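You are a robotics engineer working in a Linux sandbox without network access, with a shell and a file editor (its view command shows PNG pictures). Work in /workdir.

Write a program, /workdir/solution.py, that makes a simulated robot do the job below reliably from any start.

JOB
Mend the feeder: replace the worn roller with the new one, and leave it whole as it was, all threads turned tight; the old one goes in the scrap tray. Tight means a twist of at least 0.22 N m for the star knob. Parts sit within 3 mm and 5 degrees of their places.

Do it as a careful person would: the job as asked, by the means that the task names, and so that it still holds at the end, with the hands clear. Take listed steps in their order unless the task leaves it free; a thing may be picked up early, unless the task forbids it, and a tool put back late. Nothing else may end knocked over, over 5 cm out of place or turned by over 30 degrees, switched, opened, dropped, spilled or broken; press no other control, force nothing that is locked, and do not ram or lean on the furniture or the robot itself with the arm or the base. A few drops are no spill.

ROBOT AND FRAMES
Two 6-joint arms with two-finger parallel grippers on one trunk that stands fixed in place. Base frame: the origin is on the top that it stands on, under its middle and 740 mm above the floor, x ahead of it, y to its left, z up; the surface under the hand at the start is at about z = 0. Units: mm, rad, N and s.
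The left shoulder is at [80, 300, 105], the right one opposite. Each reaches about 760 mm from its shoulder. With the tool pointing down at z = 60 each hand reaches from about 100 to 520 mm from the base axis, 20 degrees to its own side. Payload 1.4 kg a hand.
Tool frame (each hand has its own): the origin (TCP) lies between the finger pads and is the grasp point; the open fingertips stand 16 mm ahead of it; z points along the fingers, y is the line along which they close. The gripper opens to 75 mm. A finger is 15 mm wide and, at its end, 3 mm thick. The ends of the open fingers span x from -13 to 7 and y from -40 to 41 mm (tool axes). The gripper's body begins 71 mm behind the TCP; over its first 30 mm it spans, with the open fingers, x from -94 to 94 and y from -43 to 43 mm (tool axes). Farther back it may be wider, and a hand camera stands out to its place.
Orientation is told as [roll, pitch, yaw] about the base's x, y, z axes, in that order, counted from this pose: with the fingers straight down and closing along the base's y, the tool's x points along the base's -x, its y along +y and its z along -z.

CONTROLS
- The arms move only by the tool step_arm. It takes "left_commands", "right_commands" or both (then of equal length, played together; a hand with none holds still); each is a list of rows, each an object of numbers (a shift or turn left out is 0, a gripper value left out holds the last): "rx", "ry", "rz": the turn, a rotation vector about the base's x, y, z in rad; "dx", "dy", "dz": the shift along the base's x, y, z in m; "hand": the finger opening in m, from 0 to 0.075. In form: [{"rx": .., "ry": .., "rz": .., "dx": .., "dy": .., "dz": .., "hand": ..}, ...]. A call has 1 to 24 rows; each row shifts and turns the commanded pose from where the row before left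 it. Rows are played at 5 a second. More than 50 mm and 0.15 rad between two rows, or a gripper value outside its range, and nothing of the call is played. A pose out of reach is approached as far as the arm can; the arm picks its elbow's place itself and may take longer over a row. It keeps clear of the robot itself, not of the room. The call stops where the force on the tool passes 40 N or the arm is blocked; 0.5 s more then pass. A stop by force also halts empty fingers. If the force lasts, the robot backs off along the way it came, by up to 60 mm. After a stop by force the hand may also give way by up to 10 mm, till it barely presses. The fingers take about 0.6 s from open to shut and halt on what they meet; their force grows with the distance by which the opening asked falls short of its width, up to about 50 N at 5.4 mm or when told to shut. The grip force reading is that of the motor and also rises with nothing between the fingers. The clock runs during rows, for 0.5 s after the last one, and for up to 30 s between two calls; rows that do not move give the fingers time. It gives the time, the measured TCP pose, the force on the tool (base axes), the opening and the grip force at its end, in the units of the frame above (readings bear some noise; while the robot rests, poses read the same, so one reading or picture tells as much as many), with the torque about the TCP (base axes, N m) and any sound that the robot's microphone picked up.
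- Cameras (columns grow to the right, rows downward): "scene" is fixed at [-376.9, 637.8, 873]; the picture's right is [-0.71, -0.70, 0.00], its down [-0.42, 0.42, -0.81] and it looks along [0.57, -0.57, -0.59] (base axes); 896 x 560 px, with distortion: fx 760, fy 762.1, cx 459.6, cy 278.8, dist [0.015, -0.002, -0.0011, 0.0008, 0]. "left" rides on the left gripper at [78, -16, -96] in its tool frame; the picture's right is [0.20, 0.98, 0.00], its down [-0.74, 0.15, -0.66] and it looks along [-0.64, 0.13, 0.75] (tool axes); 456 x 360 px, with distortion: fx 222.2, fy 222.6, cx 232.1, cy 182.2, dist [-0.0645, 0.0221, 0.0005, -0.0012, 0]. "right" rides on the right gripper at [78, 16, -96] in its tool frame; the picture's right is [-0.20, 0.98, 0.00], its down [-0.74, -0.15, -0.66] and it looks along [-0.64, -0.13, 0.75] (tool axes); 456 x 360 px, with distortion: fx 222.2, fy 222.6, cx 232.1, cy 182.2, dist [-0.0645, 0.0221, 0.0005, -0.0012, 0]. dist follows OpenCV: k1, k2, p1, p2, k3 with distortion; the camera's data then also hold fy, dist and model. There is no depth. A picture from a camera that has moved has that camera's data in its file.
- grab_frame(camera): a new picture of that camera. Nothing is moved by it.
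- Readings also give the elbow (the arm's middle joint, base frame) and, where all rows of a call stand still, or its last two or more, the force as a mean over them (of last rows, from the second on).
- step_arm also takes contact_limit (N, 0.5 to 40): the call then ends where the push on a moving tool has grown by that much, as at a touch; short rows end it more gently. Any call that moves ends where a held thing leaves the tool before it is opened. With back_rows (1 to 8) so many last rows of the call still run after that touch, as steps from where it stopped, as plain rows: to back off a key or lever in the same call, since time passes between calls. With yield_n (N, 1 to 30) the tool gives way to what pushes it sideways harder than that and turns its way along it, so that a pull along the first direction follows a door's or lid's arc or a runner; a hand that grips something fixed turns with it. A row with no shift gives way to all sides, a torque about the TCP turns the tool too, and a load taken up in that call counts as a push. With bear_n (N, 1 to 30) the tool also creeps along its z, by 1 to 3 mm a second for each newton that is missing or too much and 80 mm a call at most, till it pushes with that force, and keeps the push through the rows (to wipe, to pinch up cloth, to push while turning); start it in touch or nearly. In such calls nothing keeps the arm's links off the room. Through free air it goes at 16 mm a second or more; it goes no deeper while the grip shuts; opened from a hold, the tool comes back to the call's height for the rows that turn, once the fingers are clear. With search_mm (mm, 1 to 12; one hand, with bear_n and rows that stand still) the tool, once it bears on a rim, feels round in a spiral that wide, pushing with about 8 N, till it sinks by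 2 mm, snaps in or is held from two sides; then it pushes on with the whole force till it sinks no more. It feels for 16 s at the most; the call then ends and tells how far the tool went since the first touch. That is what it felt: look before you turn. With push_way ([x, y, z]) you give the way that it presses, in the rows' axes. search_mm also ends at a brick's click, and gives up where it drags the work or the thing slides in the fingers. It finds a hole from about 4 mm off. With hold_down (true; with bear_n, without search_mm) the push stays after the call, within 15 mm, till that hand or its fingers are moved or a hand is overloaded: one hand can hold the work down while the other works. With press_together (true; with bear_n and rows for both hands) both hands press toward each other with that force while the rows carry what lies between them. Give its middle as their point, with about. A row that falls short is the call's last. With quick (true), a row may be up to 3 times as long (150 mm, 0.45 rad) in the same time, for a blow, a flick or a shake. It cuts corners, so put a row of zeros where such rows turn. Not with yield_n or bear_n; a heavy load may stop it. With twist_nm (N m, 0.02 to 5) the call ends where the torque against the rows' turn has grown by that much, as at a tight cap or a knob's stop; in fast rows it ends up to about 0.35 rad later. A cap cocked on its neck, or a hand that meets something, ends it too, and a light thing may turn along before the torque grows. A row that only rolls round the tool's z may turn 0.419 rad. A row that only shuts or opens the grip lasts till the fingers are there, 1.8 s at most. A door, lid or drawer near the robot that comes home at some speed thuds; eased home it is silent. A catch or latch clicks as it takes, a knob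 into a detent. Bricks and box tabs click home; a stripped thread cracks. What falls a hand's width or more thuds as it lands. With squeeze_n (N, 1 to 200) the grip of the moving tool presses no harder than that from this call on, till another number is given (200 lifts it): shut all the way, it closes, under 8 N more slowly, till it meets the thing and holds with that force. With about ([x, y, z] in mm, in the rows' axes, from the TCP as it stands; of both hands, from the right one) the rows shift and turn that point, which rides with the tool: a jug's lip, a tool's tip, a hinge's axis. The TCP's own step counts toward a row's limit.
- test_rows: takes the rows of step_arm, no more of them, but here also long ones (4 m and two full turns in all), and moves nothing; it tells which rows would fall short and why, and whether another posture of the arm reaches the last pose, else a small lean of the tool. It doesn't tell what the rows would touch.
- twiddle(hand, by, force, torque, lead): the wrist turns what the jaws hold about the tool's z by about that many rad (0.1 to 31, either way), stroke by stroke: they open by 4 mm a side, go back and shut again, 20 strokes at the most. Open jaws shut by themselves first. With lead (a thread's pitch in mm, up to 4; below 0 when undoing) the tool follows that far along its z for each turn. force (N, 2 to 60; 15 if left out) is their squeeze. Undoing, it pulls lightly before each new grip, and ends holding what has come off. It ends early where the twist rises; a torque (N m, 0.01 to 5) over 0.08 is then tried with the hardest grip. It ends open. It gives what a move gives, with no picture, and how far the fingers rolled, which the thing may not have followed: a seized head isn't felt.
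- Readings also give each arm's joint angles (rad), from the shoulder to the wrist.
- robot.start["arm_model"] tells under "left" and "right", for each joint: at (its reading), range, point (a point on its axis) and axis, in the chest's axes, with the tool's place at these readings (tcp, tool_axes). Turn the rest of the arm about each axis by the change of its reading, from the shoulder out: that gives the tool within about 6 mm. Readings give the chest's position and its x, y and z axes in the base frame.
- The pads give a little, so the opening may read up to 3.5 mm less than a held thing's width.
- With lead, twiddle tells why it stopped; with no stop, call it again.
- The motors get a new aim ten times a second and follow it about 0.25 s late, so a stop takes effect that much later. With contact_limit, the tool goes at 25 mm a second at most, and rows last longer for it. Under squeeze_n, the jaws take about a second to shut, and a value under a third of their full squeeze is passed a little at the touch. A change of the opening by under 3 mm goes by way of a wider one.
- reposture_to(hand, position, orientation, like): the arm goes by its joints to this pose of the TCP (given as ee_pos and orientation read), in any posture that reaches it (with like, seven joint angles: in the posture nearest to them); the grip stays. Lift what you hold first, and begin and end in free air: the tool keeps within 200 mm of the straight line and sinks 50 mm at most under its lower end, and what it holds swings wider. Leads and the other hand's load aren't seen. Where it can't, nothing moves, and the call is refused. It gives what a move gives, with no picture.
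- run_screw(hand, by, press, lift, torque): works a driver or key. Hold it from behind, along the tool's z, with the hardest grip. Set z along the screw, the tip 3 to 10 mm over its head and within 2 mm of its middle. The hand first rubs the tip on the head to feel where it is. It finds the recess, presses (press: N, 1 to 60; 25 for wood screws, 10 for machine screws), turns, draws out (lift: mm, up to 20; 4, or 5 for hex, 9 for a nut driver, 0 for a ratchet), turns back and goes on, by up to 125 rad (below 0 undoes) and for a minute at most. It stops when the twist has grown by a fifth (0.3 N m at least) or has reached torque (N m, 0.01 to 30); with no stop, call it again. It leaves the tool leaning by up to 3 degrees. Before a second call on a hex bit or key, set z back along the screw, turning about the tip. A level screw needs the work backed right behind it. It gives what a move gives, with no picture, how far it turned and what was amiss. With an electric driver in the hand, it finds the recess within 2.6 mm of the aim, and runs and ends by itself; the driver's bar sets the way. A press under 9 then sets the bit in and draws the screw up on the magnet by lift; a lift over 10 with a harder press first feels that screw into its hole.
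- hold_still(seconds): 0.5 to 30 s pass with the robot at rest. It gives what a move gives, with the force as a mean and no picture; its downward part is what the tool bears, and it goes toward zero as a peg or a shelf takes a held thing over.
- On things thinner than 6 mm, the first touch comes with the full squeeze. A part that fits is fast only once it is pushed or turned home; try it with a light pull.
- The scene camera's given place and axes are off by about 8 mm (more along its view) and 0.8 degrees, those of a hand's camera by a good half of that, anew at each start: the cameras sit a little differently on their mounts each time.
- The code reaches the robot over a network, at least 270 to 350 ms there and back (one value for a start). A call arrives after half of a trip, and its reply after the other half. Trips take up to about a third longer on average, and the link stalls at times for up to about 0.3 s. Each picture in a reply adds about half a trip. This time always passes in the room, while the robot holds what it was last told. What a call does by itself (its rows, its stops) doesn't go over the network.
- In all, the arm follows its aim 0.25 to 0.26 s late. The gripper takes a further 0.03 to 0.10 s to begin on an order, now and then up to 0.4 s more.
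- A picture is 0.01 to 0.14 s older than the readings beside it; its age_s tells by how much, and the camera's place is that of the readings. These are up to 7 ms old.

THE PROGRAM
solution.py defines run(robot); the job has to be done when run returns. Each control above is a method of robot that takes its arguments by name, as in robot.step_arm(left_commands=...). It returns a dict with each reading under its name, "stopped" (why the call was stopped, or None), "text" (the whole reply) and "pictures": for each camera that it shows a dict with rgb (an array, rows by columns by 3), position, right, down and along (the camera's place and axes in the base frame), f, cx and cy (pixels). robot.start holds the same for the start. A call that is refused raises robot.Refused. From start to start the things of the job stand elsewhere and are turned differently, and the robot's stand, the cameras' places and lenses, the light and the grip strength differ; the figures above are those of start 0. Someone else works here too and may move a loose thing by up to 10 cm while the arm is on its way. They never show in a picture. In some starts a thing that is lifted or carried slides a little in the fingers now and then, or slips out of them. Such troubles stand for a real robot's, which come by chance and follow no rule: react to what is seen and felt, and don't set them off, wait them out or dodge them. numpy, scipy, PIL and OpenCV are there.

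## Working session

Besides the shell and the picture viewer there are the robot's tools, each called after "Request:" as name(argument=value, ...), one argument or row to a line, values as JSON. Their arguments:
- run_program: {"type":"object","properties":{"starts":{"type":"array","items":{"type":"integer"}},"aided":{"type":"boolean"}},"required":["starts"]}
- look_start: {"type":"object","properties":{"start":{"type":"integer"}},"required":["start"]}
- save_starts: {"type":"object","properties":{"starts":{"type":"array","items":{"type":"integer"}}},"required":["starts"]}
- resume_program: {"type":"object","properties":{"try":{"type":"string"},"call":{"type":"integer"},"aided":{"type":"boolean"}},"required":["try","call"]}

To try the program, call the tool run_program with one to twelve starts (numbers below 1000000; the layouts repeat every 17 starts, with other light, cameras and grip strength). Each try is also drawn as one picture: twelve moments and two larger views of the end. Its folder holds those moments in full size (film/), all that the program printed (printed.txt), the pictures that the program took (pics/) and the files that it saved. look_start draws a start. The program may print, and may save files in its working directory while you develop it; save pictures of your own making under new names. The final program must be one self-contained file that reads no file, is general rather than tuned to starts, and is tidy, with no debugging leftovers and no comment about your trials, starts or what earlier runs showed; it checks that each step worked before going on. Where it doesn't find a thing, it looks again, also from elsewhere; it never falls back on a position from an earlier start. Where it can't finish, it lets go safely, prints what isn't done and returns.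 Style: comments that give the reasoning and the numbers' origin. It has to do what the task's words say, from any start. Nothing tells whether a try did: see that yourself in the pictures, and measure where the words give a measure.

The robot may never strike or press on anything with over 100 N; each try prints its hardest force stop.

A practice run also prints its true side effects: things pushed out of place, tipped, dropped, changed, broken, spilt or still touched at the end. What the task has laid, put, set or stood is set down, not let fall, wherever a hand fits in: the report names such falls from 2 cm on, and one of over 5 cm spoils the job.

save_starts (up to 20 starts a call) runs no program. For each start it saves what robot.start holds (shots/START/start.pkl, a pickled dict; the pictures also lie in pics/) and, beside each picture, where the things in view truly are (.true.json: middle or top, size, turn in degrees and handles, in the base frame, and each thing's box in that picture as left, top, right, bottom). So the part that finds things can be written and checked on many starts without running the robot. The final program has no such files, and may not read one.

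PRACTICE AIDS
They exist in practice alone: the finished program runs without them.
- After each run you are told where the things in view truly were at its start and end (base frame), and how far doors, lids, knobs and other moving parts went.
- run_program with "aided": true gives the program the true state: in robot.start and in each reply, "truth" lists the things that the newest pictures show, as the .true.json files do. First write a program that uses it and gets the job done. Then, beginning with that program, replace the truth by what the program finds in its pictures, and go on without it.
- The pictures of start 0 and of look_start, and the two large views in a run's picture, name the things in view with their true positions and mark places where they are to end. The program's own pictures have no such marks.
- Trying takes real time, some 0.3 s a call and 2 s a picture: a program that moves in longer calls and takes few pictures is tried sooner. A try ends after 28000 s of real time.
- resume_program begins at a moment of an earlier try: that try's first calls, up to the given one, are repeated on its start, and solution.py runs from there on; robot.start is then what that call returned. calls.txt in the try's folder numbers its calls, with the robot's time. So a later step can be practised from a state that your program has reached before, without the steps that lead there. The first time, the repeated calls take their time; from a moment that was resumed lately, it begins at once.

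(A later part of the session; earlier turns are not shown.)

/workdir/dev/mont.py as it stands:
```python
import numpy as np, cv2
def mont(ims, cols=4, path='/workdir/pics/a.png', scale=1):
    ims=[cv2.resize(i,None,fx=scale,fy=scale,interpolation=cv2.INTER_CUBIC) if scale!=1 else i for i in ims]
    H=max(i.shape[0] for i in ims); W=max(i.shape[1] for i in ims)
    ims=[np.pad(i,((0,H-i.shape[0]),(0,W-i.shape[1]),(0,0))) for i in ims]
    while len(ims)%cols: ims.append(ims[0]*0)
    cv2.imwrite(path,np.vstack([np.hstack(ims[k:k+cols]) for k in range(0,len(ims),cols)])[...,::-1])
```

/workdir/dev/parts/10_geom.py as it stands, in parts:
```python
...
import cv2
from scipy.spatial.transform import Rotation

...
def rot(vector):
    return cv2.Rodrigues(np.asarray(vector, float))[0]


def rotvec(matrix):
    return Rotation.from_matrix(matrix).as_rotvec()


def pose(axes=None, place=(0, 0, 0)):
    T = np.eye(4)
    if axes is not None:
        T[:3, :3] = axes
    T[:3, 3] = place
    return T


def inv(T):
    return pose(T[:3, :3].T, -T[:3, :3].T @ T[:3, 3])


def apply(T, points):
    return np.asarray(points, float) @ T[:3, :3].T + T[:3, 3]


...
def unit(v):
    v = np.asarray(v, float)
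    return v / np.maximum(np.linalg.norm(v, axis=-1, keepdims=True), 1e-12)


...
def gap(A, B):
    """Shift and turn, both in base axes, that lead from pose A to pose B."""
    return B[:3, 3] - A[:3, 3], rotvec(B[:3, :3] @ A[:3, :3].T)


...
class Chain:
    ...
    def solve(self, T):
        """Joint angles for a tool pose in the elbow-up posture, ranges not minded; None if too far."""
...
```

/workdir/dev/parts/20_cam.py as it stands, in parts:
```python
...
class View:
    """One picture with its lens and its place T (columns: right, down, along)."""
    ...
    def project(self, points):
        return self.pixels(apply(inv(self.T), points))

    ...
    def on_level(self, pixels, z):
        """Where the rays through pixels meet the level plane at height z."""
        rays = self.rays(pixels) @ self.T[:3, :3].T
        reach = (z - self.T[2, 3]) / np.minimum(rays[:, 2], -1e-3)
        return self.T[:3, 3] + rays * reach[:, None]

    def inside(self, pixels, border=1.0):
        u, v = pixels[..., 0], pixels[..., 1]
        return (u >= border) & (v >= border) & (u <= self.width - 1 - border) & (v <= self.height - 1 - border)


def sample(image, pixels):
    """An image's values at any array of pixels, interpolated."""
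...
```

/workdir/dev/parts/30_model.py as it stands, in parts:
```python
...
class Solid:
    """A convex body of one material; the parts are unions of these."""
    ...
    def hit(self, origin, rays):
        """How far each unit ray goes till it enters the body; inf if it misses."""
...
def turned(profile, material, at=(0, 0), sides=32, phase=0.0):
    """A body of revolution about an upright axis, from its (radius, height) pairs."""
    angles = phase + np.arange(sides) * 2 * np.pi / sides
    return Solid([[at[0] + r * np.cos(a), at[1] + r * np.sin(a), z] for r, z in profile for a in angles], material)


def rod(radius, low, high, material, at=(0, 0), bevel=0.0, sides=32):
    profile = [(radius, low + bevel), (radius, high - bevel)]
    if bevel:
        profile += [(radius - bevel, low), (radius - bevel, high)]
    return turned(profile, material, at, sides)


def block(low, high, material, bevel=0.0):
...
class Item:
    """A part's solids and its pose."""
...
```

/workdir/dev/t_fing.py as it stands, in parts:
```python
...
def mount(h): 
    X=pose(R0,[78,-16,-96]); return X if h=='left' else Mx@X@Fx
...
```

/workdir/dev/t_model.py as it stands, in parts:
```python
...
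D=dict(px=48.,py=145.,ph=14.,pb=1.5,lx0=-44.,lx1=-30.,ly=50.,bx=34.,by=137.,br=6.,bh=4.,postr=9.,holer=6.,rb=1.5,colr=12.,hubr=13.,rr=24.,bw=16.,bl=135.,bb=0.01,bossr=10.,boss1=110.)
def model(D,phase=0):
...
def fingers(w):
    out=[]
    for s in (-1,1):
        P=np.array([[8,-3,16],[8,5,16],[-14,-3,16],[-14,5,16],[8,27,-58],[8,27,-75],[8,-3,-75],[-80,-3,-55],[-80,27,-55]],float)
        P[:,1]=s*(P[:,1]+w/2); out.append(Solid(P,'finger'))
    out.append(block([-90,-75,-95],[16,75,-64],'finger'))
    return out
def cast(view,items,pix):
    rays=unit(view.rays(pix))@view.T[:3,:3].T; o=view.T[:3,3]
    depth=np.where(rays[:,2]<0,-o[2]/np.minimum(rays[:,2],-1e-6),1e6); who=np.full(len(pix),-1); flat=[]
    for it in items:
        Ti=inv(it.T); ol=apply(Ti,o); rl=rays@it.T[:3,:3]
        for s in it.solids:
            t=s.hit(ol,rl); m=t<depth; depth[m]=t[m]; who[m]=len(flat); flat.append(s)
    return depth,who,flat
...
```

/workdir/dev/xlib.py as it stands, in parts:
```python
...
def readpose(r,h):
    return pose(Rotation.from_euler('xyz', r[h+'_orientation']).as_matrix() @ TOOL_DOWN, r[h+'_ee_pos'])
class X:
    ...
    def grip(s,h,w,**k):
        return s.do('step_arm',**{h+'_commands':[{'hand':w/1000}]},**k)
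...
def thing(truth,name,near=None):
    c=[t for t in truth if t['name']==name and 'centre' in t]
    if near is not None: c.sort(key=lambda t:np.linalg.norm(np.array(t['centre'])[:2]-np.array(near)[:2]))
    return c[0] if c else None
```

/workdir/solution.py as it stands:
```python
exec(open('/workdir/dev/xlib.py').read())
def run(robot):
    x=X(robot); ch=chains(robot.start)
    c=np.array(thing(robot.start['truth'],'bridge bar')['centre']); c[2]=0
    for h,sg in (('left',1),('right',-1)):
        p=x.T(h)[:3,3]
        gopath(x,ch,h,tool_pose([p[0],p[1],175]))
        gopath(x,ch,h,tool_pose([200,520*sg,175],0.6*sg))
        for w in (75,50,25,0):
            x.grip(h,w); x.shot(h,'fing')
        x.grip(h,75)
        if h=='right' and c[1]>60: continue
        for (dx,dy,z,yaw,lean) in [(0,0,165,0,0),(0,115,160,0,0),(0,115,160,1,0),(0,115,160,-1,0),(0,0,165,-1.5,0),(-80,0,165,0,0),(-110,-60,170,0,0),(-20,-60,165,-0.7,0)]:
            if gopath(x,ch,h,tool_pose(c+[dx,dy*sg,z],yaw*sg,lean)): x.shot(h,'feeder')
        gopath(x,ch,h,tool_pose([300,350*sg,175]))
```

View /workdir/pics/a.png

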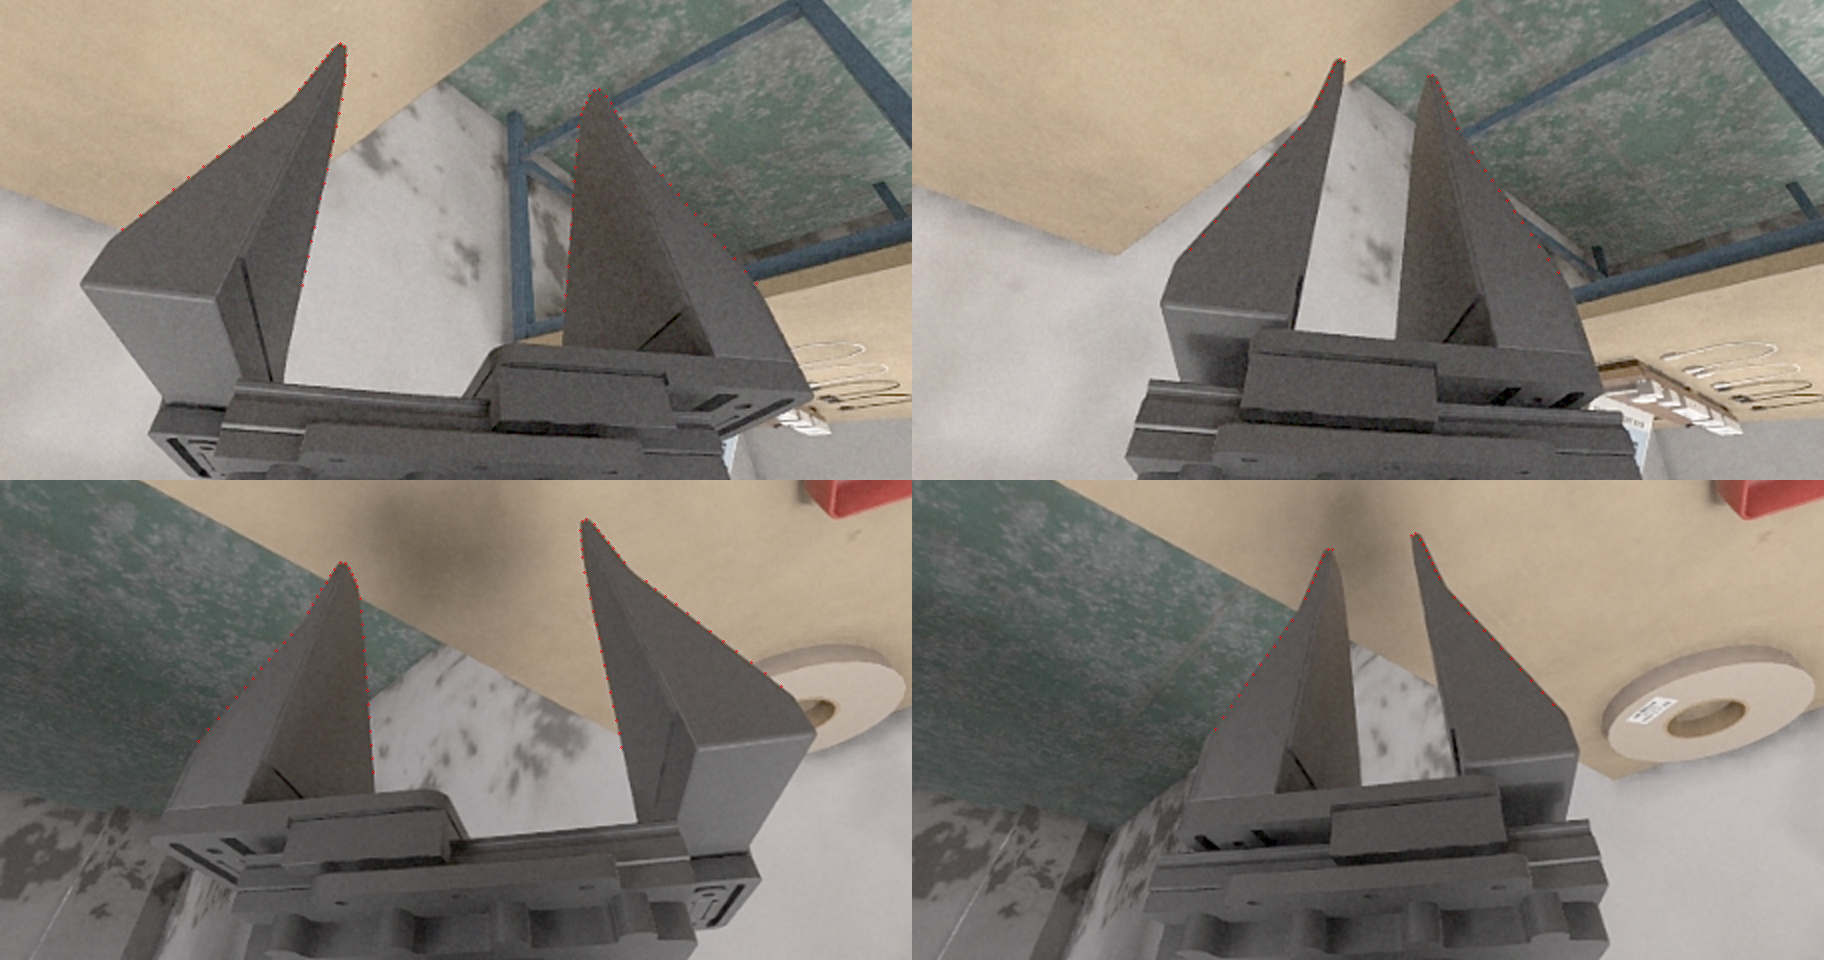

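```bash
cd /workdir/dev
cat > t_col.py <<'EOF'
__name__='x'; exec(open('/workdir/dev/t_model.py').read())
L=pickle.load(open('/workdir/runs/003_start9/log.pkl','rb')); Ts=pickle.load(open('Ts2.pkl','rb'))
D.update(px=47.5,py=142.5,ph=16,pb=1,lx0=-43.5,lx1=-29.5,bx=36,by=134,bh=5,postr=10,holer=5.5,rb=2)
S=model(D); acc={}
for i,T in Ts.items():
    if i==7: continue
    v=View(L[i]['pic']); X0=inv(readpose(L[i]['r'],'left'))@v.given; v.T=T
    g=np.mgrid[0:360:2,0:456:2][::-1].reshape(2,-1).T.astype(float)
    d,w,flat=cast(v,[Item('f',list(S.values()),np.eye(4)),Item('h',fingers(75),v.T@inv(X0))],g)
    mat=np.array([s.material for s in flat]+['table'])[w]
    P=v.on_level(g,0); mat[(mat=='table')&((np.abs(P[:,0]+20)>100)|(np.abs(P[:,1])>200))]='x'
    f=np.log(cv2.GaussianBlur(v.rgb.astype(np.float32),(0,0),1)+8)[::2,::2].reshape(-1,3); f=np.column_stack([f.mean(1),f[:,0]-f[:,1],f[:,2]-f[:,1]])
    t=np.median(f[mat=='table'],0); print(i,t,end='; ')
    for m in set(mat):
        k=cv2.erode((mat==m).reshape(180,228).astype('uint8'),np.ones((3,3))).ravel()>0
        acc.setdefault(m,[]).append(f[k]-t)
print()
for m,a in acc.items():
    a=np.vstack(a)
    if len(a): print(m,len(a),np.percentile(a,[10,50,90],axis=0).T.round(2).tolist())
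EOF
python3 t_col.py; cat > t_m2.py <<'EOF'
import pickle,glob
from mont import *
ims=[]
for f in sorted(glob.glob('/workdir/runs/004*/log.pkl')):
    L=[l for l in pickle.load(open(f,'rb')) if l['tag']=='feeder']
    ims+=[L[k]['pic']['rgb'] for k in (0,2,4,6)]
mont(ims,4,scale=0.75)
EOF
python3 t_m2.py
```

```text
0 [ 4.77  0.16 -0.22]; 1 [ 4.81  0.16 -0.22]; 2 [ 4.83  0.16 -0.23]; 3 [ 4.74  0.17 -0.24]; 4 [ 4.76  0.16 -0.21]; 5 [ 4.73  0.16 -0.22]; 6 [ 4.61  0.16 -0.23]; 10 [ 4.77  0.16 -0.23]; 11 [ 4.83  0.16 -0.24]; 12 [ 4.82  0.17 -0.24]; 13 [ 4.66  0.17 -0.24]; 14 [ 4.73  0.16 -0.23]; 15 [ 4.73  0.17 -0.24]; 
black 5635 [[-1.37, -0.88, -0.69], [-0.15, -0.13, -0.06], [0.13, 0.22, 0.24]]
steel 1929 [[-1.04, -0.7, -0.54], [-0.25, -0.18, -0.05], [0.07, 0.12, 0.15]]
finger 179897 [[-1.39, -0.91, 0.11], [-0.14, -0.1, -0.03], [0.07, 0.16, 0.2]]
alu 19825 [[-0.34, -0.0, 0.33], [-0.15, -0.14, -0.05], [0.08, 0.21, 0.22]]
blue 5630 [[-1.58, -0.83, -0.42], [-0.6, -0.55, -0.48], [0.45, 0.52, 0.54]]
worn 2661 [[-1.47, -0.93, -0.47], [0.03, 0.08, 0.13], [-0.49, -0.32, -0.11]]
green 19382 [[-1.09, -0.25, -0.05], [-0.31, -0.25, -0.21], [0.08, 0.1, 0.13]]
brass 435 [[-1.44, -1.08, -0.67], [-0.04, 0.18, 0.23], [-0.77, -0.6, -0.27]]
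white 1996 [[-0.78, 0.04, 0.39], [-0.18, -0.15, -0.14], [0.16, 0.18, 0.19]]
x 184440 [[-0.34, -0.0, 0.24], [-0.12, 0.0, 0.02], [-0.03, -0.01, 0.17]]
table 66345 [[-0.34, 0.0, 0.15], [-0.01, 0.0, 0.01], [-0.01, -0.0, 0.02]]
```

View /workdir/pics/a.png

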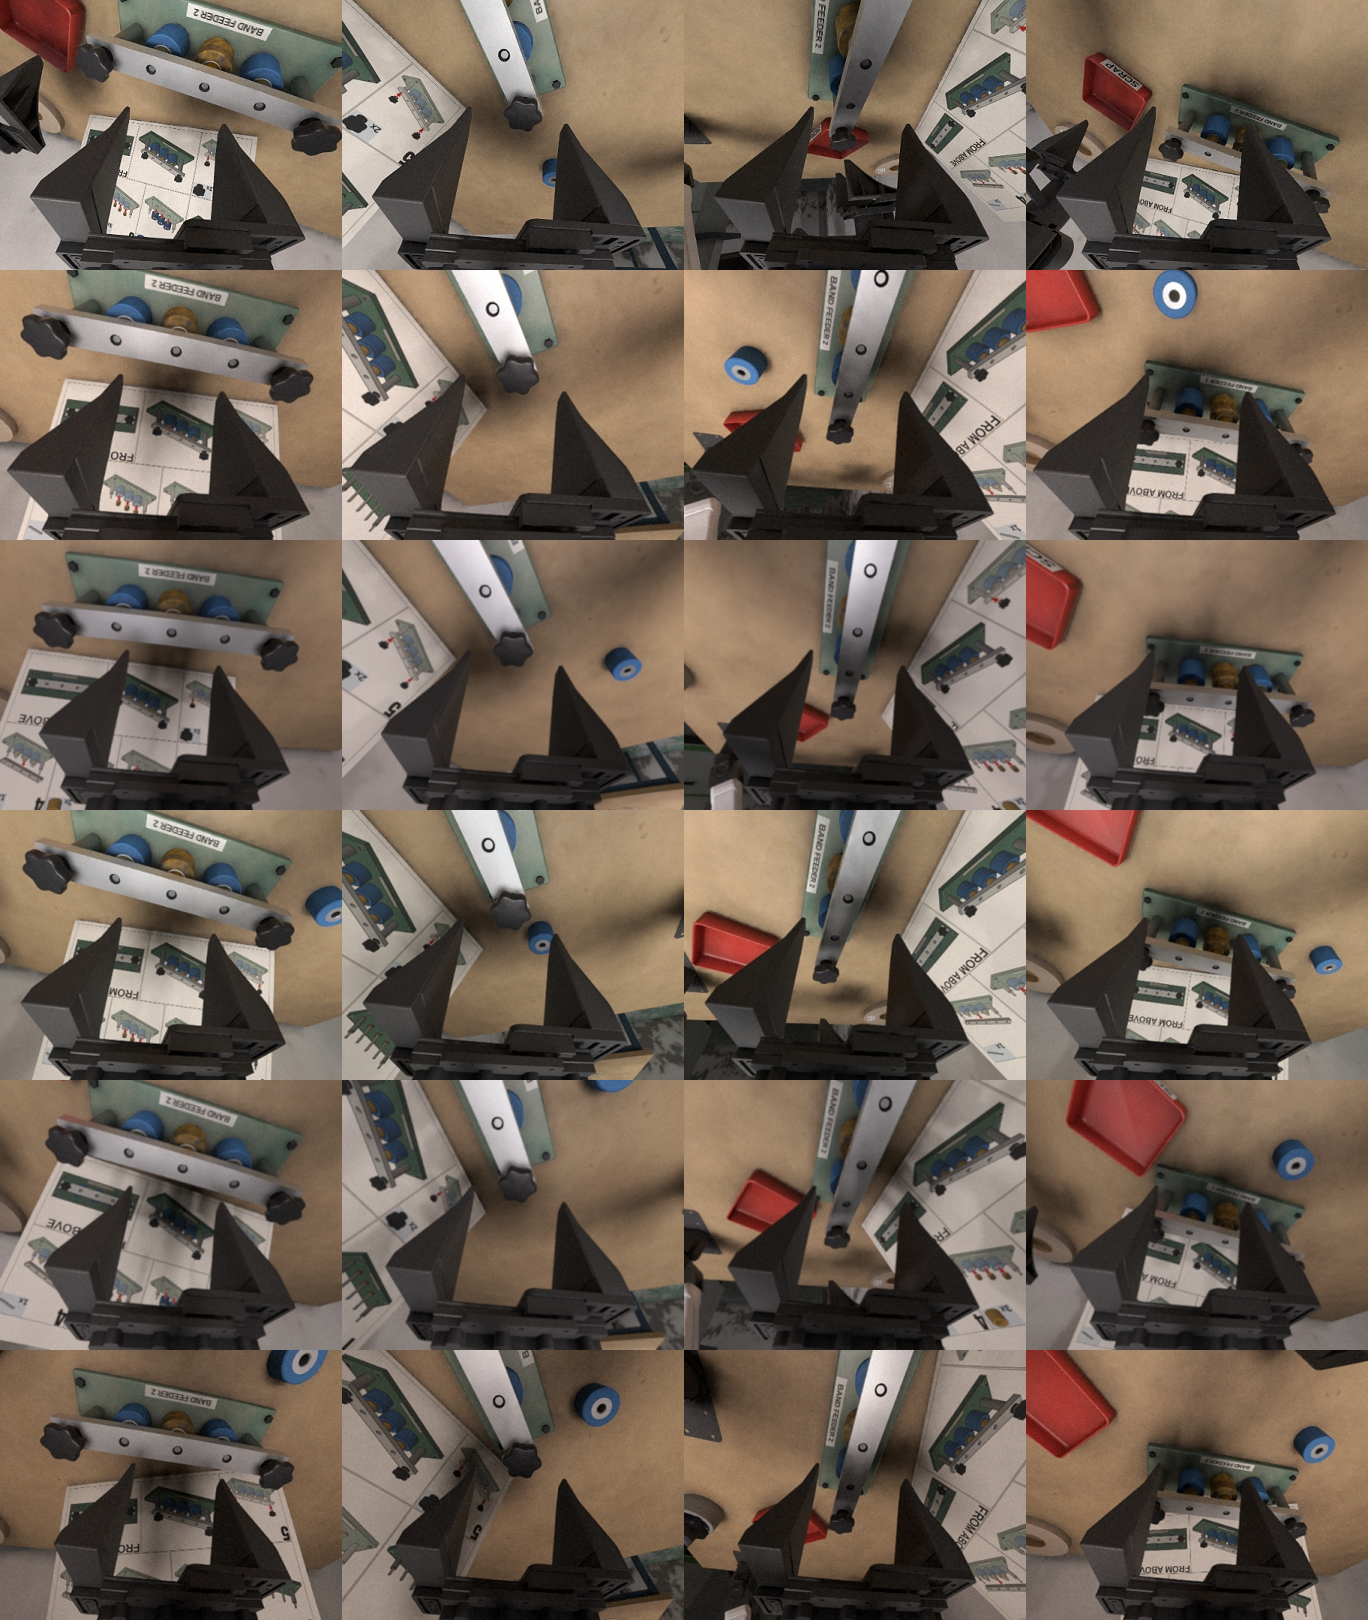

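```bash
cd /workdir/dev; sed -i 's/^from scipy.spatial.transform import Rotation/from scipy.spatial import ConvexHull\nfrom scipy.spatial.transform import Rotation/' parts/10_geom.py
cat >> parts/20_cam.py <<'EOF'


# Each material in log colour, counted from the bench top in the same picture, which cancels the
# light and the camera's cast: least and most brightness, log(R/G), log(B/G), and their spread.
MATERIALS = {
    "bench": (-1.1, 0.5, 0.00, 0.00, 0.030, 0.040),
    "green": (-1.3, 0.3, -0.26, 0.11, 0.055, 0.050),
    "blue": (-1.7, 0.3, -0.55, 0.52, 0.130, 0.130),
    "red": (-1.6, 0.2, 0.75, 0.22, 0.260, 0.090),
    "black": (-2.6, -0.65, -0.14, 0.21, 0.070, 0.080),
    "alu": (-0.6, 0.9, -0.13, 0.19, 0.060, 0.070),
    "steel": (-1.0, 0.4, -0.15, 0.17, 0.060, 0.070),
    "white": (-0.4, 0.9, -0.16, 0.21, 0.040, 0.050),
    "worn": (-1.5, 0.1, 0.08, -0.34, 0.070, 0.130),
    "brass": (-1.5, 0.4, 0.13, -0.50, 0.090, 0.200),
}


def log_colour(rgb):
    logs = np.log(cv2.GaussianBlur(rgb.astype(np.float32), (0, 0), 0.7) + 8)   # 8 tames the grain in the dark
    return np.dstack([logs.mean(2), logs[..., 0] - logs[..., 1], logs[..., 2] - logs[..., 1]])


def bench_colour(view, raw):
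    """The commonest orange among the pixels that look at the bench within the arms' reach."""
    grid = np.mgrid[2:view.width:4, 2:view.height:4].reshape(2, -1).T
    spot = view.on_level(grid, 0)
    colour = raw[grid[:, 1], grid[:, 0]]
    warmth = colour[:, 1] - colour[:, 2]
    colour = colour[(np.abs(spot[:, 0] - 270) < 250) & (np.abs(spot[:, 1]) < 600) & (warmth > 0.27)
                    & (colour[:, 2] < -0.1) & (colour[:, 1] < 0.5) & (colour[:, 0] > 3.8)]
    if len(colour) < 300:
        return None
    middle = np.median(colour, 0)
    for width in (0.12, 0.06, 0.04):
        near = np.linalg.norm(colour[:, 1:] - middle[1:], axis=1) < width
        if near.any():
            middle = np.median(colour[near], 0)
    return middle


def likeness(colour, material):
    """From 0 to 1: how well colours suit a material."""
    low, high, a, b, spread_a, spread_b = MATERIALS[material]
    off = np.maximum(np.maximum(low - colour[..., 0], colour[..., 0] - high), 0) / 0.15
    return np.exp(-0.5 * (off ** 2 + ((colour[..., 1] - a) / spread_a) ** 2 + ((colour[..., 2] - b) / spread_b) ** 2))
EOF
cat >> parts/30_model.py <<'EOF'


# The feeder's own frame: origin on the bench under the middle shaft, y along the bar, the label
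# toward -x. All sizes (mm) are measured on the parts from close pictures.
SHAFTS, STUDS = (-60.0, 0.0, 60.0), (-115.0, 115.0)
ROLLER_SEAT, COLLAR_SEAT, BAR_SEAT, KNOB_SEAT = 22.0, 64.0, 83.0, 97.0
SHAFT_TOP, STUD_TOP = 95.0, 107.0

FRAME = [block([-47.5, -142.5, 0], [47.5, 142.5, 16], "green", 1.0),
         block([-43.5, -50, 16], [-29.5, 50, 16.2], "white")]
FRAME += [turned([(6.2, 16), (6.2, 21)], "black", (x, y), 6) for x in (-36, 36) for y in (-134, 134)]
FRAME += [rod(10, 16, BAR_SEAT, "steel", (0, y)) for y in STUDS]
FRAME += [rod(4, BAR_SEAT, STUD_TOP, "steel", (0, y), sides=16) for y in STUDS]
FRAME += [rod(5, 16, SHAFT_TOP, "steel", (0, y), sides=16) for y in SHAFTS]

# The loose parts have their origin in the middle of their underside.
ROLLER = [rod(24, 0, 42, "blue", bevel=2), rod(13, -0.1, 42.1, "white"), rod(6, -0.2, 42.2, "black")]
WORN = [rod(22, 0, 42, "worn", bevel=2), rod(13, -0.1, 42.1, "white"), rod(6, -0.2, 42.2, "black")]
COLLAR = [rod(12, 0, 18, "brass")]
BAR = [block([-16, -135, 0], [16, 135, 14], "alu")]
BAR += [rod(5.5, -0.05, 14.05, "black", (0, y), sides=20) for y in SHAFTS + STUDS]
KNOB = [rod(10, 0, 13, "black"), rod(15, 13, 26, "black", bevel=1.5, sides=18)]
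KNOB += [rod(6.5, 13, 26, "black", (12.5 * np.sin(a), 12.5 * np.cos(a)), 1.5, 16) for a in np.arange(6) * np.pi / 3]

# The left hand's fingers as its camera sees them, measured at several openings: from the root along
# the outer edge to the tip and back along the inner edge, y counted from the pad's face. The right
# hand is its mirror image.
FINGER_LINES = {
    -1: np.array([[7.2, -24.6, -56.9], [6.9, -6.4, -12.7], [6.3, -1.9, 15.0], [5.0, 0.7, 15.5],
                  [-8.7, 0.8, 12.3], [-59.1, -2.3, -41.6]]),
    1: np.array([[7.5, 22.4, -52.7], [7.1, 6.2, -12.4], [6.7, 1.7, 14.4], [4.3, 0.1, 16.5],
                 [-6.8, -0.4, 15.2], [-59.2, 3.0, -41.5]]),
}
# One finger and the gripper's body, a little too large, for what they hide.
FINGER = {side: [Solid(np.array([[8, -1, 17], [8, 4, 17], [-10, -1, 17], [-10, 4, 17], [8, -1, -13], [8, 8, -13],
                                 [-37, 0, -13]]) * [1, side, 1], "black"),
                 Solid(np.array([[8, -1, -13], [8, 8, -13], [-37, 0, -13], [8, 27, -57], [8, 27, -75], [8, 0, -75],
                                 [-78, 1, -57], [-78, 27, -57]]) * [1, side, 1], "black")] for side in (-1, 1)}
PALM = [block([-90, -66, -95], [14, 66, -65], "black")]


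def gripper_items(T, width):
    return [Item("hand", PALM, T)] + [Item("hand", FINGER[s], T @ pose(None, [0, s * width / 2, 0])) for s in (-1, 1)]
EOF
cat > parts/40_fit.py <<'EOF'

# ---------------------------------------------------------------- fitting shapes to pictures

def cast(view, items, pixels):
    """For each pixel the distance to what it sees, and that solid's number in the list of
    (item, solid) pairs that is returned with them; -1 stands for the bench."""
    rays = unit(view.rays(pixels)) @ view.T[:3, :3].T
    origin = view.T[:3, 3]
    depth = np.where(rays[:, 2] < 0, -origin[2] / np.minimum(rays[:, 2], -1e-6), 1e6)
    seen, pairs = np.full(len(pixels), -1), []
    for item in items:
        local_origin, local_rays = apply(inv(item.T), origin), rays @ item.T[:3, :3]
        for solid in item.solids:
            distance = solid.hit(local_origin, local_rays)
            if item.name != "hand":
                distance = distance - 0.0
            nearer = distance < depth
            depth[nearer], seen[nearer] = distance[nearer], len(pairs)
            pairs.append((item, solid))
    return depth, seen, pairs


def outline(view, item, solid, step):
    """Points (base frame) along a solid's silhouette, with their pixels and outward normals."""
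    local = apply(inv(view.T) @ item.T, solid.points)
    if local[:, 2].min() < 5:
        return None
    flat = local[:, :2] / local[:, 2:]
    a = cv2.convexHull(flat.astype(np.float32), returnPoints=False)[:, 0]
    b = np.roll(a, -1)
    lengths = np.linalg.norm(flat[b] - flat[a], axis=1) * view.K[0, 0] + 1e-9
    ends = np.r_[0, np.cumsum(lengths)]
    count = int(np.clip(ends[-1] / step, 10, 600))
    along = (np.arange(count) + 0.5) * ends[-1] / count
    k = np.searchsorted(ends, along) - 1
    a, b, share = a[k], b[k], (along - ends[k]) / lengths[k]
    share = share * local[a, 2] / (share * local[a, 2] + (1 - share) * local[b, 2])   # undoes the perspective
    run = solid.points[b] - solid.points[a]
    points = apply(item.T, solid.points[a] + share[:, None] * run)
    pixels = view.project(points)
    tangent = unit(view.project(points + 0.1 * unit(run) @ item.T[:3, :3].T) - pixels)
    keep = view.inside(pixels, 4)
    return points[keep], pixels[keep], np.column_stack([tangent[:, 1], -tangent[:, 0]])[keep]


def contrast(inner, outer):
    """The change of colour to expect from one material to another. Brightness counts only at
    black and white things: on the others it is mostly shading."""
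    low, high, a, b = np.array(MATERIALS[outer][:4]) - np.array(MATERIALS[inner][:4])
    telling = {inner, outer} & {"black", "white"} and not {inner, outer} & {"blue", "worn", "brass", "red"}
    return np.array([0.35 * np.clip((low + high) / 2, -1, 1) if telling else 0.0, a, b])


def visible_edges(view, targets, items, step):
    """The stretches of the targets' outlines that nothing hides and that part two colours."""
    found = [(item, solid, outline(view, item, solid, step)) for item in targets for solid in item.solids]
    found = [entry for entry in found if entry[2] is not None and len(entry[2][0])]
    if not found:
        return None
    points, pixels, normals = (np.vstack([entry[2][k] for entry in found]) for k in range(3))
    depth, seen, pairs = cast(view, items, np.vstack([pixels + k * normals for k in (-0.8, 0.8, 3.0)]))
    depth, seen = depth.reshape(3, -1), seen.reshape(3, -1)
    own = np.concatenate([[pairs.index((item, solid))] * len(line[0]) for item, solid, line in found])
    names = list(MATERIALS)
    kind = np.array([names.index(solid.material) for _, solid in pairs] + [names.index("bench")])
    of_hand = np.array([item.name == "hand" for item, _ in pairs] + [False])
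    table = np.array([[contrast(inner, outer) for outer in names] for inner in names])
    change = table[kind[own], kind[seen[1]]]
    keep = ((seen[0] == own) & (depth[1] > depth[0] - 6) & (kind[seen[1]] == kind[seen[2]]) & ~of_hand[seen[2]]
            & (np.linalg.norm(change, axis=1) > 0.13))
    return (points[keep], pixels[keep], normals[keep], change[keep], own[keep]) if keep.sum() >= 6 else None


def find_edges(view, pixels, normals, change, reach):
    """How far out along each normal the expected edge lies (px), and whether there is one."""
    steps = np.arange(-reach - 2, reach + 2.01, 0.5)
    lines = pixels[:, None] + steps[None, :, None] * normals[:, None]
    side = np.column_stack([-normals[:, 1], normals[:, 0]])[:, None]
    both = np.dstack([view.rgb.astype(np.float32)]), view.colour
    rgb, colour = ((sample(image, lines - side) + sample(image, lines) + sample(image, lines + side)) / 3
                   for image in both)
    slope = rgb[:, 4:-2] - rgb[:, 2:-4]
    grey = slope.mean(2)
    slope = np.sqrt(grey ** 2 + 3 * ((slope - grey[..., None]) ** 2).sum(2))   # hue counts more than shading
    across = (colour[:, 7:-1] + colour[:, 8:] - colour[:, 1:-7] - colour[:, :-8]) * [0.175, 0.5, 0.5]
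    agree = np.clip((across * change[:, None]).sum(2) / (change ** 2).sum(1)[:, None], 0, 0.8)
    before, here, after, steps = slope[:, :-2], slope[:, 1:-1], slope[:, 2:], steps[4:-4]
    score = agree * np.sqrt(np.minimum(here, 40)) * np.exp(-0.5 * (steps / reach) ** 2)
    score[(here < before) | (here < after) | (here < 3) | (agree < 0.25)] = 0
    best = np.arange(len(pixels)), score.argmax(1)
    bend = np.minimum(before[best] - 2 * here[best] + after[best], -1e-6)
    return steps[best[1]] + 0.25 * (before[best] - after[best]) / bend, score[best] > 0


def twist_pose(twist, pivot):
    """The motion that shifts by twist[:3] and turns by twist[3:] about the pivot."""
    R = rot(twist[3:])
    return pose(R, pivot + twist[:3] - R @ pivot)


def twist_of(motion, pivot):
    return np.r_[apply(motion, pivot) - pivot, rotvec(motion[:3, :3])]


class Fit:
    """What a picture tells of a pose: the share of the outline that was found in it, how many
    points that are, and the information (inverse covariance) on a twist about the pivot."""
    share, count, info = 0.0, 0, np.zeros((6, 6))


def align(view, targets, items, pivot, spread, reaches, start=None, camera=False, step=3.0):
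    """Moves the targets (or, with camera, the camera and the items named "hand" or "held") till
    their outlines lie on the picture's edges. spread is the covariance of that motion as a twist
    about the pivot, and start the twist by which they have been moved already."""
    fit, prior = Fit(), np.linalg.inv(spread)
    done = np.eye(4) if start is None else twist_pose(start, pivot)
    for reach in reaches:
        edges = visible_edges(view, targets, items, step)
        if edges is None:
            return Fit()
        points, pixels, normals, change, own = edges
        offset, found = find_edges(view, pixels, normals, change, reach)
        rates = np.empty((len(points), 6))
        for k in range(6):
            nudge = np.eye(6)[k] * (0.05 if k < 3 else 5e-4)
            moved = view.project(apply(twist_pose(-nudge if camera else nudge, pivot), points))
            rates[:, k] = ((moved - pixels) * normals).sum(1) / nudge[k]
        # Edges are found to 0.3 px, but some ten neighbours share an error, so each counts as 1 px.
        so_far, twist = twist_of(done, pivot), np.zeros(6)
        for scale in np.geomspace(max(reach, 1.0), max(0.5, reach / 5), 6):
            weight = found / (1 + ((offset - rates @ twist) / scale) ** 2)
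            info = rates.T @ (rates * weight[:, None])
            twist = np.linalg.solve(info + prior, rates.T @ (weight * offset) - prior @ so_far)
        motion = twist_pose(twist, pivot)
        done = motion @ done
        if camera:
            view.T = motion @ view.T
        for item in items:
            if item.name in ("hand", "held") if camera else item in targets:
                item.T = motion @ item.T
        good = found & (np.abs(offset - rates @ twist) < 1.0)
        fit.share, fit.count, fit.info = good.mean(), int(good.sum()), info
        fit.edges = pixels + offset[:, None] * normals, good, own
    return fit


def likeness_map(view, material, hidden, cell):
    """How much each cell of the picture speaks for (over 0) or against a material."""
    value = likeness(view.colour, material).astype(np.float32)
    value = cv2.resize(value, (view.width // cell, view.height // cell), interpolation=cv2.INTER_AREA)
    return np.where(hidden, 0, np.minimum(value, 0.6) - 0.2).astype(np.float32)


def cells(view, cell, border=0):
    rows, columns = view.height // cell + 2 * border, view.width // cell + 2 * border
    grid = np.stack(np.meshgrid(np.arange(columns), np.arange(rows)), -1)
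    return ((grid - border + 0.5) * cell - 0.5).reshape(-1, 2), (rows, columns)


def rough_turn(view, targets, items, span, cell=4):
    """The turn of a hand's camera (base axes), within span px, that best lays the targets' colours
    on the picture's. From afar a wrong place of the camera looks the same as a turn."""
    border = int(np.ceil(span / cell))
    pixels, shape = cells(view, cell)
    _, seen, _ = cast(view, [item for item in items if item.name in ("hand", "held")], pixels)
    hidden = (seen >= 0).reshape(shape)
    pixels, shape = cells(view, cell, border)
    _, seen, pairs = cast(view, [item for item in items if item.name not in ("hand", "held")], pixels)
    worth = {"blue": 2.0, "green": 1.0, "black": 1.5, "alu": 0.7, "white": 1.5, "worn": 2.0}
    layers = {m: np.array([item in targets and solid.material == m for item, solid in pairs] + [False])[seen]
              .reshape(shape) * np.float32(w) for m, w in worth.items()}
    around = cv2.dilate((sum(layers.values()) > 0).astype(np.uint8), np.ones((7, 7), np.uint8))
    layers["bench"] = (around * (seen < 0).reshape(shape)).astype(np.float32) * 0.7
    maps = {m: likeness_map(view, m, hidden, cell) for m in layers}
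    centre = (view.K[:2, 2] + 0.5) / cell - 0.5 + border
    best = (-np.inf, None)
    for roll in np.radians([0, -3, 3, -6, 6]):
        warp = cv2.getRotationMatrix2D(tuple(centre), np.degrees(roll), 1.0)
        score = sum(cv2.matchTemplate(cv2.warpAffine(layers[m], warp, shape[::-1]), maps[m], cv2.TM_CCORR)
                    for m in layers)
        _, top, _, at = cv2.minMaxLoc(score)
        if top > best[0]:
            best = top, (np.array(at) - border) * cell, roll, warp
    # The turn that carries the layers' pixels to where they were found, fitted over those pixels.
    _, shift, roll, warp = best
    was = pixels[(around > 0).ravel()][::7]
    if len(was) < 3:
        return np.zeros(3)
    now = ((((was + 0.5) / cell - 0.5 + border) @ warp[:, :2].T + warp[:, 2]) - border + 0.5) * cell - 0.5 - shift
    turn = Rotation.align_vectors(unit(view.rays(was)), unit(view.rays(now)))[0].as_rotvec()
    return view.T[:3, :3] @ turn


def fit_mount(shots, mount, mirrored):
    """The camera's pose in the tool frame, from the fingers' outlines in pictures at known openings.
    The given mount is some 5 mm off, which would go straight into every grip."""
    flip = np.array([1, -1 if mirrored else 1, 1])

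    def lines(width):
        points, runs, sides = [], [], []
        for side, line in FINGER_LINES.items():
            for k, count in enumerate((12, 7, 2, 4, 14)[:5 if width > 60 else 3]):
                share = (np.arange(count) + 0.5) / count * (0.8 if k == 4 else 0.86) + (0 if k == 4 else 0.07)
                points.append(line[k] + [0, side * width / 2, 0] + share[:, None] * (line[k + 1] - line[k]))
                runs += [unit(line[k + 1] - line[k])] * count
                sides += [-side * flip[1]] * count
        return np.vstack(points) * flip, np.array(runs) * flip, np.array(sides)

    prior = np.diag([1 / 4.0 ** 2] * 3 + [1 / 0.004 ** 2] * 3)
    total, share = np.zeros(6), 0.0
    for reach in (22, 16, 10, 6, 4, 3, 2):
        rates, offsets = [], []
        for view, width in shots:
            points, runs, sides = lines(width)
            at = lambda twist: view.pixels(apply(inv(twist_pose(twist, mount[:3, 3]) @ mount), points))
            pixels = at(total)
            tangent = unit(view.pixels(apply(inv(twist_pose(total, mount[:3, 3]) @ mount), points + 0.1 * runs)) - pixels)
            normals = np.column_stack([tangent[:, 1], -tangent[:, 0]]) * sides[:, None]
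            offset, found = find_edges(view, pixels, normals, np.tile([0.3, 0.03, -0.03], (len(points), 1)), reach)
            nudges = np.diag([0.05] * 3 + [5e-4] * 3)
            rates.append(np.column_stack([((at(total + n) - pixels) * normals).sum(1) / n.sum() for n in nudges])[found])
            offsets.append(offset[found])
        rates, offsets, twist = np.vstack(rates), np.concatenate(offsets), np.zeros(6)
        for scale in np.geomspace(reach, max(0.4, reach / 5), 6):
            weight = 2 / (1 + ((offsets - rates @ twist) / scale) ** 2)
            twist = np.linalg.solve(rates.T @ (rates * weight[:, None]) + prior,
                                    rates.T @ (weight * offsets) - prior @ total)
        total = total + twist
        share = (np.abs(offsets - rates @ twist) < 1).sum() / sum(len(lines(width)[0]) for _, width in shots)
    return twist_pose(total, mount[:3, 3]) @ mount, share
EOF
cat > xlib2.py <<'EOF'
exec(open('/workdir/dev/xlib.py').read())
exec(open('/workdir/dev/parts/30_model.py').read())
exec(open('/workdir/dev/parts/40_fit.py').read())
import sys; sys.path.insert(0,'/workdir/dev')
from mont import *
import glob,time
_bench={}
def mkview(pic,key=None):
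    v=View(pic); raw=log_colour(v.rgb); b=bench_colour(v,raw)
    if b is None: b=_bench[key]
    _bench[key]=b; v.colour=(raw-b).astype(np.float32); v.bench=b; return v
def feeder_items(F):
    it=[Item('frame',FRAME,F),Item('bar',BAR,F@pose(None,[0,0,83]))]
    for y in SHAFTS: it+=[Item('roller',ROLLER if y else WORN,F@pose(None,[0,y,22])),Item('collar',COLLAR,F@pose(None,[0,y,64]))]
    it+=[Item('knob',KNOB,F@pose(None,[0,y,97])) for y in STUDS]
    return it
def draw(v,targets,items,k=1,fit=None):
    a=cv2.resize((255*(v.rgb/255.)**0.7).astype('uint8'),None,fx=k,fy=k,interpolation=cv2.INTER_CUBIC)
    e=visible_edges(v,targets,items,2.5)
    if e is not None:
        off,found=find_edges(v,e[1],e[2],e[3],2)
        for u,g in zip(e[1],found&(np.abs(off)<1)): cv2.circle(a,tuple(((u+0.5)*k-0.5).round().astype(int).tolist()),0 if k<3 else 1,(0,255,0) if g else (255,0,0),-1)
    return a
EOF
cat > t_fit.py <<'EOF'
exec(open('/workdir/dev/xlib2.py').read())
ims=[]; out=[]
for f in sorted(glob.glob('/workdir/runs/00[34]*/log.pkl')):
    L=pickle.load(open(f,'rb')); n=int(f.split('start')[1].split('/')[0]); s=pickle.load(open(f'/workdir/shots/{n}/start.pkl','rb'))
    c=np.array(thing([t for l in L for t in l['truth']],'bridge bar')['centre']); c[2]=0; F=pose(None,c)
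    for h in ('left','right'):
        X0=inv(readpose(s,h))@View(s['pictures'][h]).given
        mkview(s['pictures'][h],(f,h))
        X,sh=fit_mount([(mkview(l['pic'],(f,h)),l['r'][h+'_width']) for l in L if l['cam']==h and l['tag']=='fing' and l['r'][h+'_width']>20],X0,h=='right')
        print('==',n,h,'mount',X[:3,3],np.degrees(gap(X0,X)[1]),round(sh,2),_bench[(f,h)])
        for l in L:
            if l['cam']!=h or l['tag']=='fing': continue
            v=mkview(l['pic'],(f,h)); read=v.given@inv(X0); v.T=read@X; T0=v.T
            fi=feeder_items(F); tg=[i for i in fi if i.solids is not WORN and i.solids is not KNOB]
            t0=time.time(); w=rough_turn(v,fi,fi+gripper_items(read,75),60); t1=time.time()
            v.T=twist_pose(np.r_[0,0,0,w],T0[:3,3])@T0
            items=fi+gripper_items(v.T@inv(X),75)
            fit=align(v,tg,items,T0[:3,3],np.diag([15.]*3+[0.06]*3)**2,[8,6,4,3,2,2],np.r_[0,0,0,w],camera=True)
            d,ww=gap(read,v.T@inv(X)); sd=np.sqrt(np.diag(np.linalg.inv(fit.info+1e-6*np.eye(6))))
            if len(sys.argv)>1: print(d,np.degrees(ww),round(fit.share,2),fit.count,np.degrees(sd[3:]),round(t1-t0,2),round(time.time()-t1,2))
            ims.append((fit.share,draw(v,tg,items))); out.append(dict(n=n,h=h,q=l['r'][h+'_joint angles'],read=read,true=v.T@inv(X),info=fit.info,pivot=T0[:3,3],share=fit.share,pic=l['pic'],T=v.T,X=X,F=F))
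pickle.dump(out,open('fits.pkl','wb')); print(np.sort([i[0] for i in ims]))
ims.sort(key=lambda a:a[0]); mont([i[1] for i in ims[:12]])
EOF
time python3 t_fit.py v | cut -c1-110 | head -60
```

```text
== 9 left mount [ 78.78 -13.16 -92.29] [-0.08  0.2  -0.09] 0.74 [ 4.78  0.17 -0.24]
[-3.4  -1.35  0.03] [-0.34 -3.36  1.47] 0.68 352 [0.11 0.11 0.06] 0.06 0.13
[-3.08 -1.25 -0.75] [-0.36 -3.31  1.47] 0.69 334 [0.13 0.14 0.08] 0.05 0.11
[-1.87  0.32  2.08] [-1.05 -1.64  1.28] 0.86 274 [0.15 0.24 0.12] 0.05 0.11
[-1.31  0.3   3.62] [-1.23 -1.34  0.86] 0.9 223 [0.2  0.39 0.19] 0.05 0.1
[-2.26  1.52 -1.32] [-0.85 -3.35  1.12] 0.68 295 [0.15 0.14 0.08] 0.05 0.14
[-3.17 -1.78 -0.4 ] [-0.45 -3.02  1.77] 0.67 310 [0.13 0.13 0.06] 0.06 0.13
[-1.43 -1.11 -1.4 ] [ 0.45 -2.39  1.52] 0.7 303 [0.18 0.09 0.07] 0.05 0.1
[-2.7   1.21 -5.49] [-2.62 -3.75  1.31] 0.66 247 [0.26 0.18 0.11] 0.05 0.11
[-0.51  1.55 -6.03] [ 0.98 -1.77  1.24] 0.86 90 [0.28 0.23 0.26] 0.06 0.1
[-3.9  -2.41 -0.23] [-0.32 -3.09  1.94] 0.8 118 [0.23 0.24 0.2 ] 0.05 0.09
[-2.56 -0.88 -1.6 ] [-0.27 -3.25  1.43] 0.71 306 [0.16 0.2  0.11] 0.05 0.12
[-0.31 -0.89 -2.12] [-0.25 -2.63  1.5 ] 0.67 278 [0.13 0.28 0.13] 0.05 0.11
[0.38 0.01 0.47] [-0.65 -2.04  0.95] 0.62 297 [0.09 0.26 0.14] 0.06 0.12
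[ 0.79  0.96 -0.3 ] [-0.12 -1.83  2.34] 0.67 302 [0.15 0.28 0.21] 0.05 0.12
[-2.9   2.65 -2.81] [-0.06 -3.44  1.62] 0.75 339 [0.14 0.22 0.12] 0.05 0.1
== 9 right mount [ 73.4   10.   -98.28] [ 0.27  0.08 -0.07] 0.89 [ 4.95  0.19 -0.27]
== 0 left mount [ 76.16 -16.83 -93.77] [0.21 0.03 0.21] 0.67 [ 4.97  0.17 -0.24]
[-10.75 -10.9    2.2 ] [-3.54 -3.84 -1.08] 0.66 327 [0.12 0.13 0.09] 0.05 0.15
[ -7.52 -10.67   0.48] [-4.11 -3.91 -1.26] 0.73 331 [0.12 0.14 0.07] 0.05 0.14
[ -7.11 -10.74  -4.64] [-2.72 -3.41 -0.4 ] 0.68 122 [0.3  0.29 0.21] 0.05 0.08
[ -7.74 -12.5   -1.08] [-4.23 -3.56 -0.59] 0.7 233 [0.11 0.18 0.09] 0.05 0.11
[-13.41 -13.13  -0.76] [-4.37 -3.58 -1.35] 0.72 199 [0.2  0.21 0.12] 0.06 0.13
[-12.38 -15.43  -2.52] [-3.44 -2.45 -0.95] 0.71 312 [0.15 0.26 0.13] 0.05 0.11
[-11.72 -15.21  -1.94] [-3.27 -1.72 -0.75] 0.76 280 [0.19 0.3  0.18] 0.05 0.12
[-13.72 -13.33   0.89] [-3.21 -1.86 -1.39] 0.92 199 [0.19 0.23 0.22] 0.07 0.09
== 0 right mount [  79.28   16.18 -100.86] [-0.1  -0.05 -0.15] 0.75 [ 4.92  0.17 -0.23]
[-3.78  3.71  1.8 ] [ 0.45 -3.83 -4.14] 0.68 328 [0.13 0.13 0.09] 0.05 0.12
[-2.29  2.97 -0.57] [ 0.45 -3.6  -3.45] 0.78 275 [0.18 0.16 0.11] 0.05 0.11
[ 2.92  0.58 -3.63] [-0.56 -2.28 -2.74] 0.72 100 [0.29 0.18 0.26] 0.05 0.11
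[-4.07  1.37 -1.65] [ 1.09 -3.17 -4.01] 0.69 219 [0.13 0.19 0.09] 0.07 0.14
[-9.65  0.47  1.43] [ 2.24 -4.21 -3.52] 0.81 257 [0.25 0.19 0.12] 0.07 0.14
[-3.65  6.34 -1.43] [ 0.35 -3.68 -3.7 ] 0.77 305 [0.16 0.24 0.13] 0.07 0.15
[-1.97  6.02 -1.49] [ 0.57 -3.14 -4.23] 0.8 250 [0.2  0.36 0.18] 0.06 0.13
[-7.63  6.46  1.18] [ 0.94 -2.77 -4.22] 0.78 323 [0.14 0.19 0.12] 0.06 0.14
== 13 left mount [ 71.7  -13.08 -89.63] [-0.11  0.12  0.33] 0.77 [ 4.83  0.19 -0.24]
[-3.54 -1.82  1.23] [-1.48 -2.24 -1.  ] 0.63 317 [0.11 0.12 0.08] 0.05 0.11
[-1.4  -0.78 -0.32] [-2.57 -2.4  -1.54] 0.67 269 [0.15 0.15 0.08] 0.05 0.11
[ 0.2  -1.36 -0.68] [-2.17 -0.88 -1.52] 0.88 146 [0.24 0.13 0.19] 0.05 0.08
[-1.3  -1.75 -2.39] [-2.36 -2.34 -0.54] 0.69 208 [0.16 0.19 0.1 ] 0.05 0.12
[  0.47  -6.19 -10.14] [-3.29 -0.54 -1.49] 0.59 243 [0.23 0.12 0.1 ] 0.05 0.1
[-3.27 -3.74 -1.92] [-1.77 -1.52 -1.18] 0.69 270 [0.16 0.24 0.12] 0.05 0.13
[-4.5  -2.59 -1.48] [-1.66 -1.26 -1.04] 0.62 191 [0.24 0.39 0.19] 0.06 0.14
[-4.36 -4.67 -1.16] [-1.33 -1.67 -1.22] 0.73 291 [0.17 0.16 0.13] 0.07 0.14
== 13 right mount [ 77.72  11.83 -99.58] [ 0.05  0.16 -0.29] 0.72 [ 4.79  0.17 -0.21]
== 16 left mount [ 81.45 -15.67 -97.38] [-0.04  0.08  0.08] 0.82 [ 4.84  0.19 -0.2 ]
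[-3.35  1.59  1.17] [-0.12 -1.15 -4.85] 0.66 350 [0.12 0.13 0.06] 0.07 0.11
[-2.91 -0.62  1.16] [-1.12 -1.39 -5.24] 0.66 304 [0.15 0.12 0.07] 0.05 0.12
[-9.74 -4.48  0.7 ] [ 0.06 -3.05 -4.89] 0.6 98 [0.33 0.31 0.24] 0.05 0.09
[ 1.64 -1.05 -2.64] [-1.84 -0.89 -4.44] 0.7 201 [0.17 0.19 0.1 ] 0.05 0.14
[ 2.69 -2.05 -1.21] [-0.92  0.97 -4.79] 0.68 293 [0.17 0.1  0.07] 0.05 0.11
[-2.18 -0.22 -0.53] [-0.17 -0.49 -5.13] 0.69 261 [0.18 0.25 0.13] 0.05 0.14
[-1.41  1.56 -0.47] [ 0.06 -0.48 -4.71] 0.67 217 [0.23 0.41 0.18] 0.05 0.1
[-1.34 -0.39 -0.02] [ 0.17 -0.78 -4.93] 0.68 305 [0.17 0.17 0.12] 0.06 0.13Traceback (most recent call last):
  File "/workdir/dev/t_fit.py", line 8, in <module>
    mkview(s['pictures'][h],(f,h))
    ~~~~~~^^^^^^^^^^^^^^^^^^^^^^^^
  File "<string>", line 10, in mkview
KeyError: ('/workdir/runs/004_start16/log.pkl', 'right')

real	0m11.309s
user	0m11.140s
sys	0m0.268s
```

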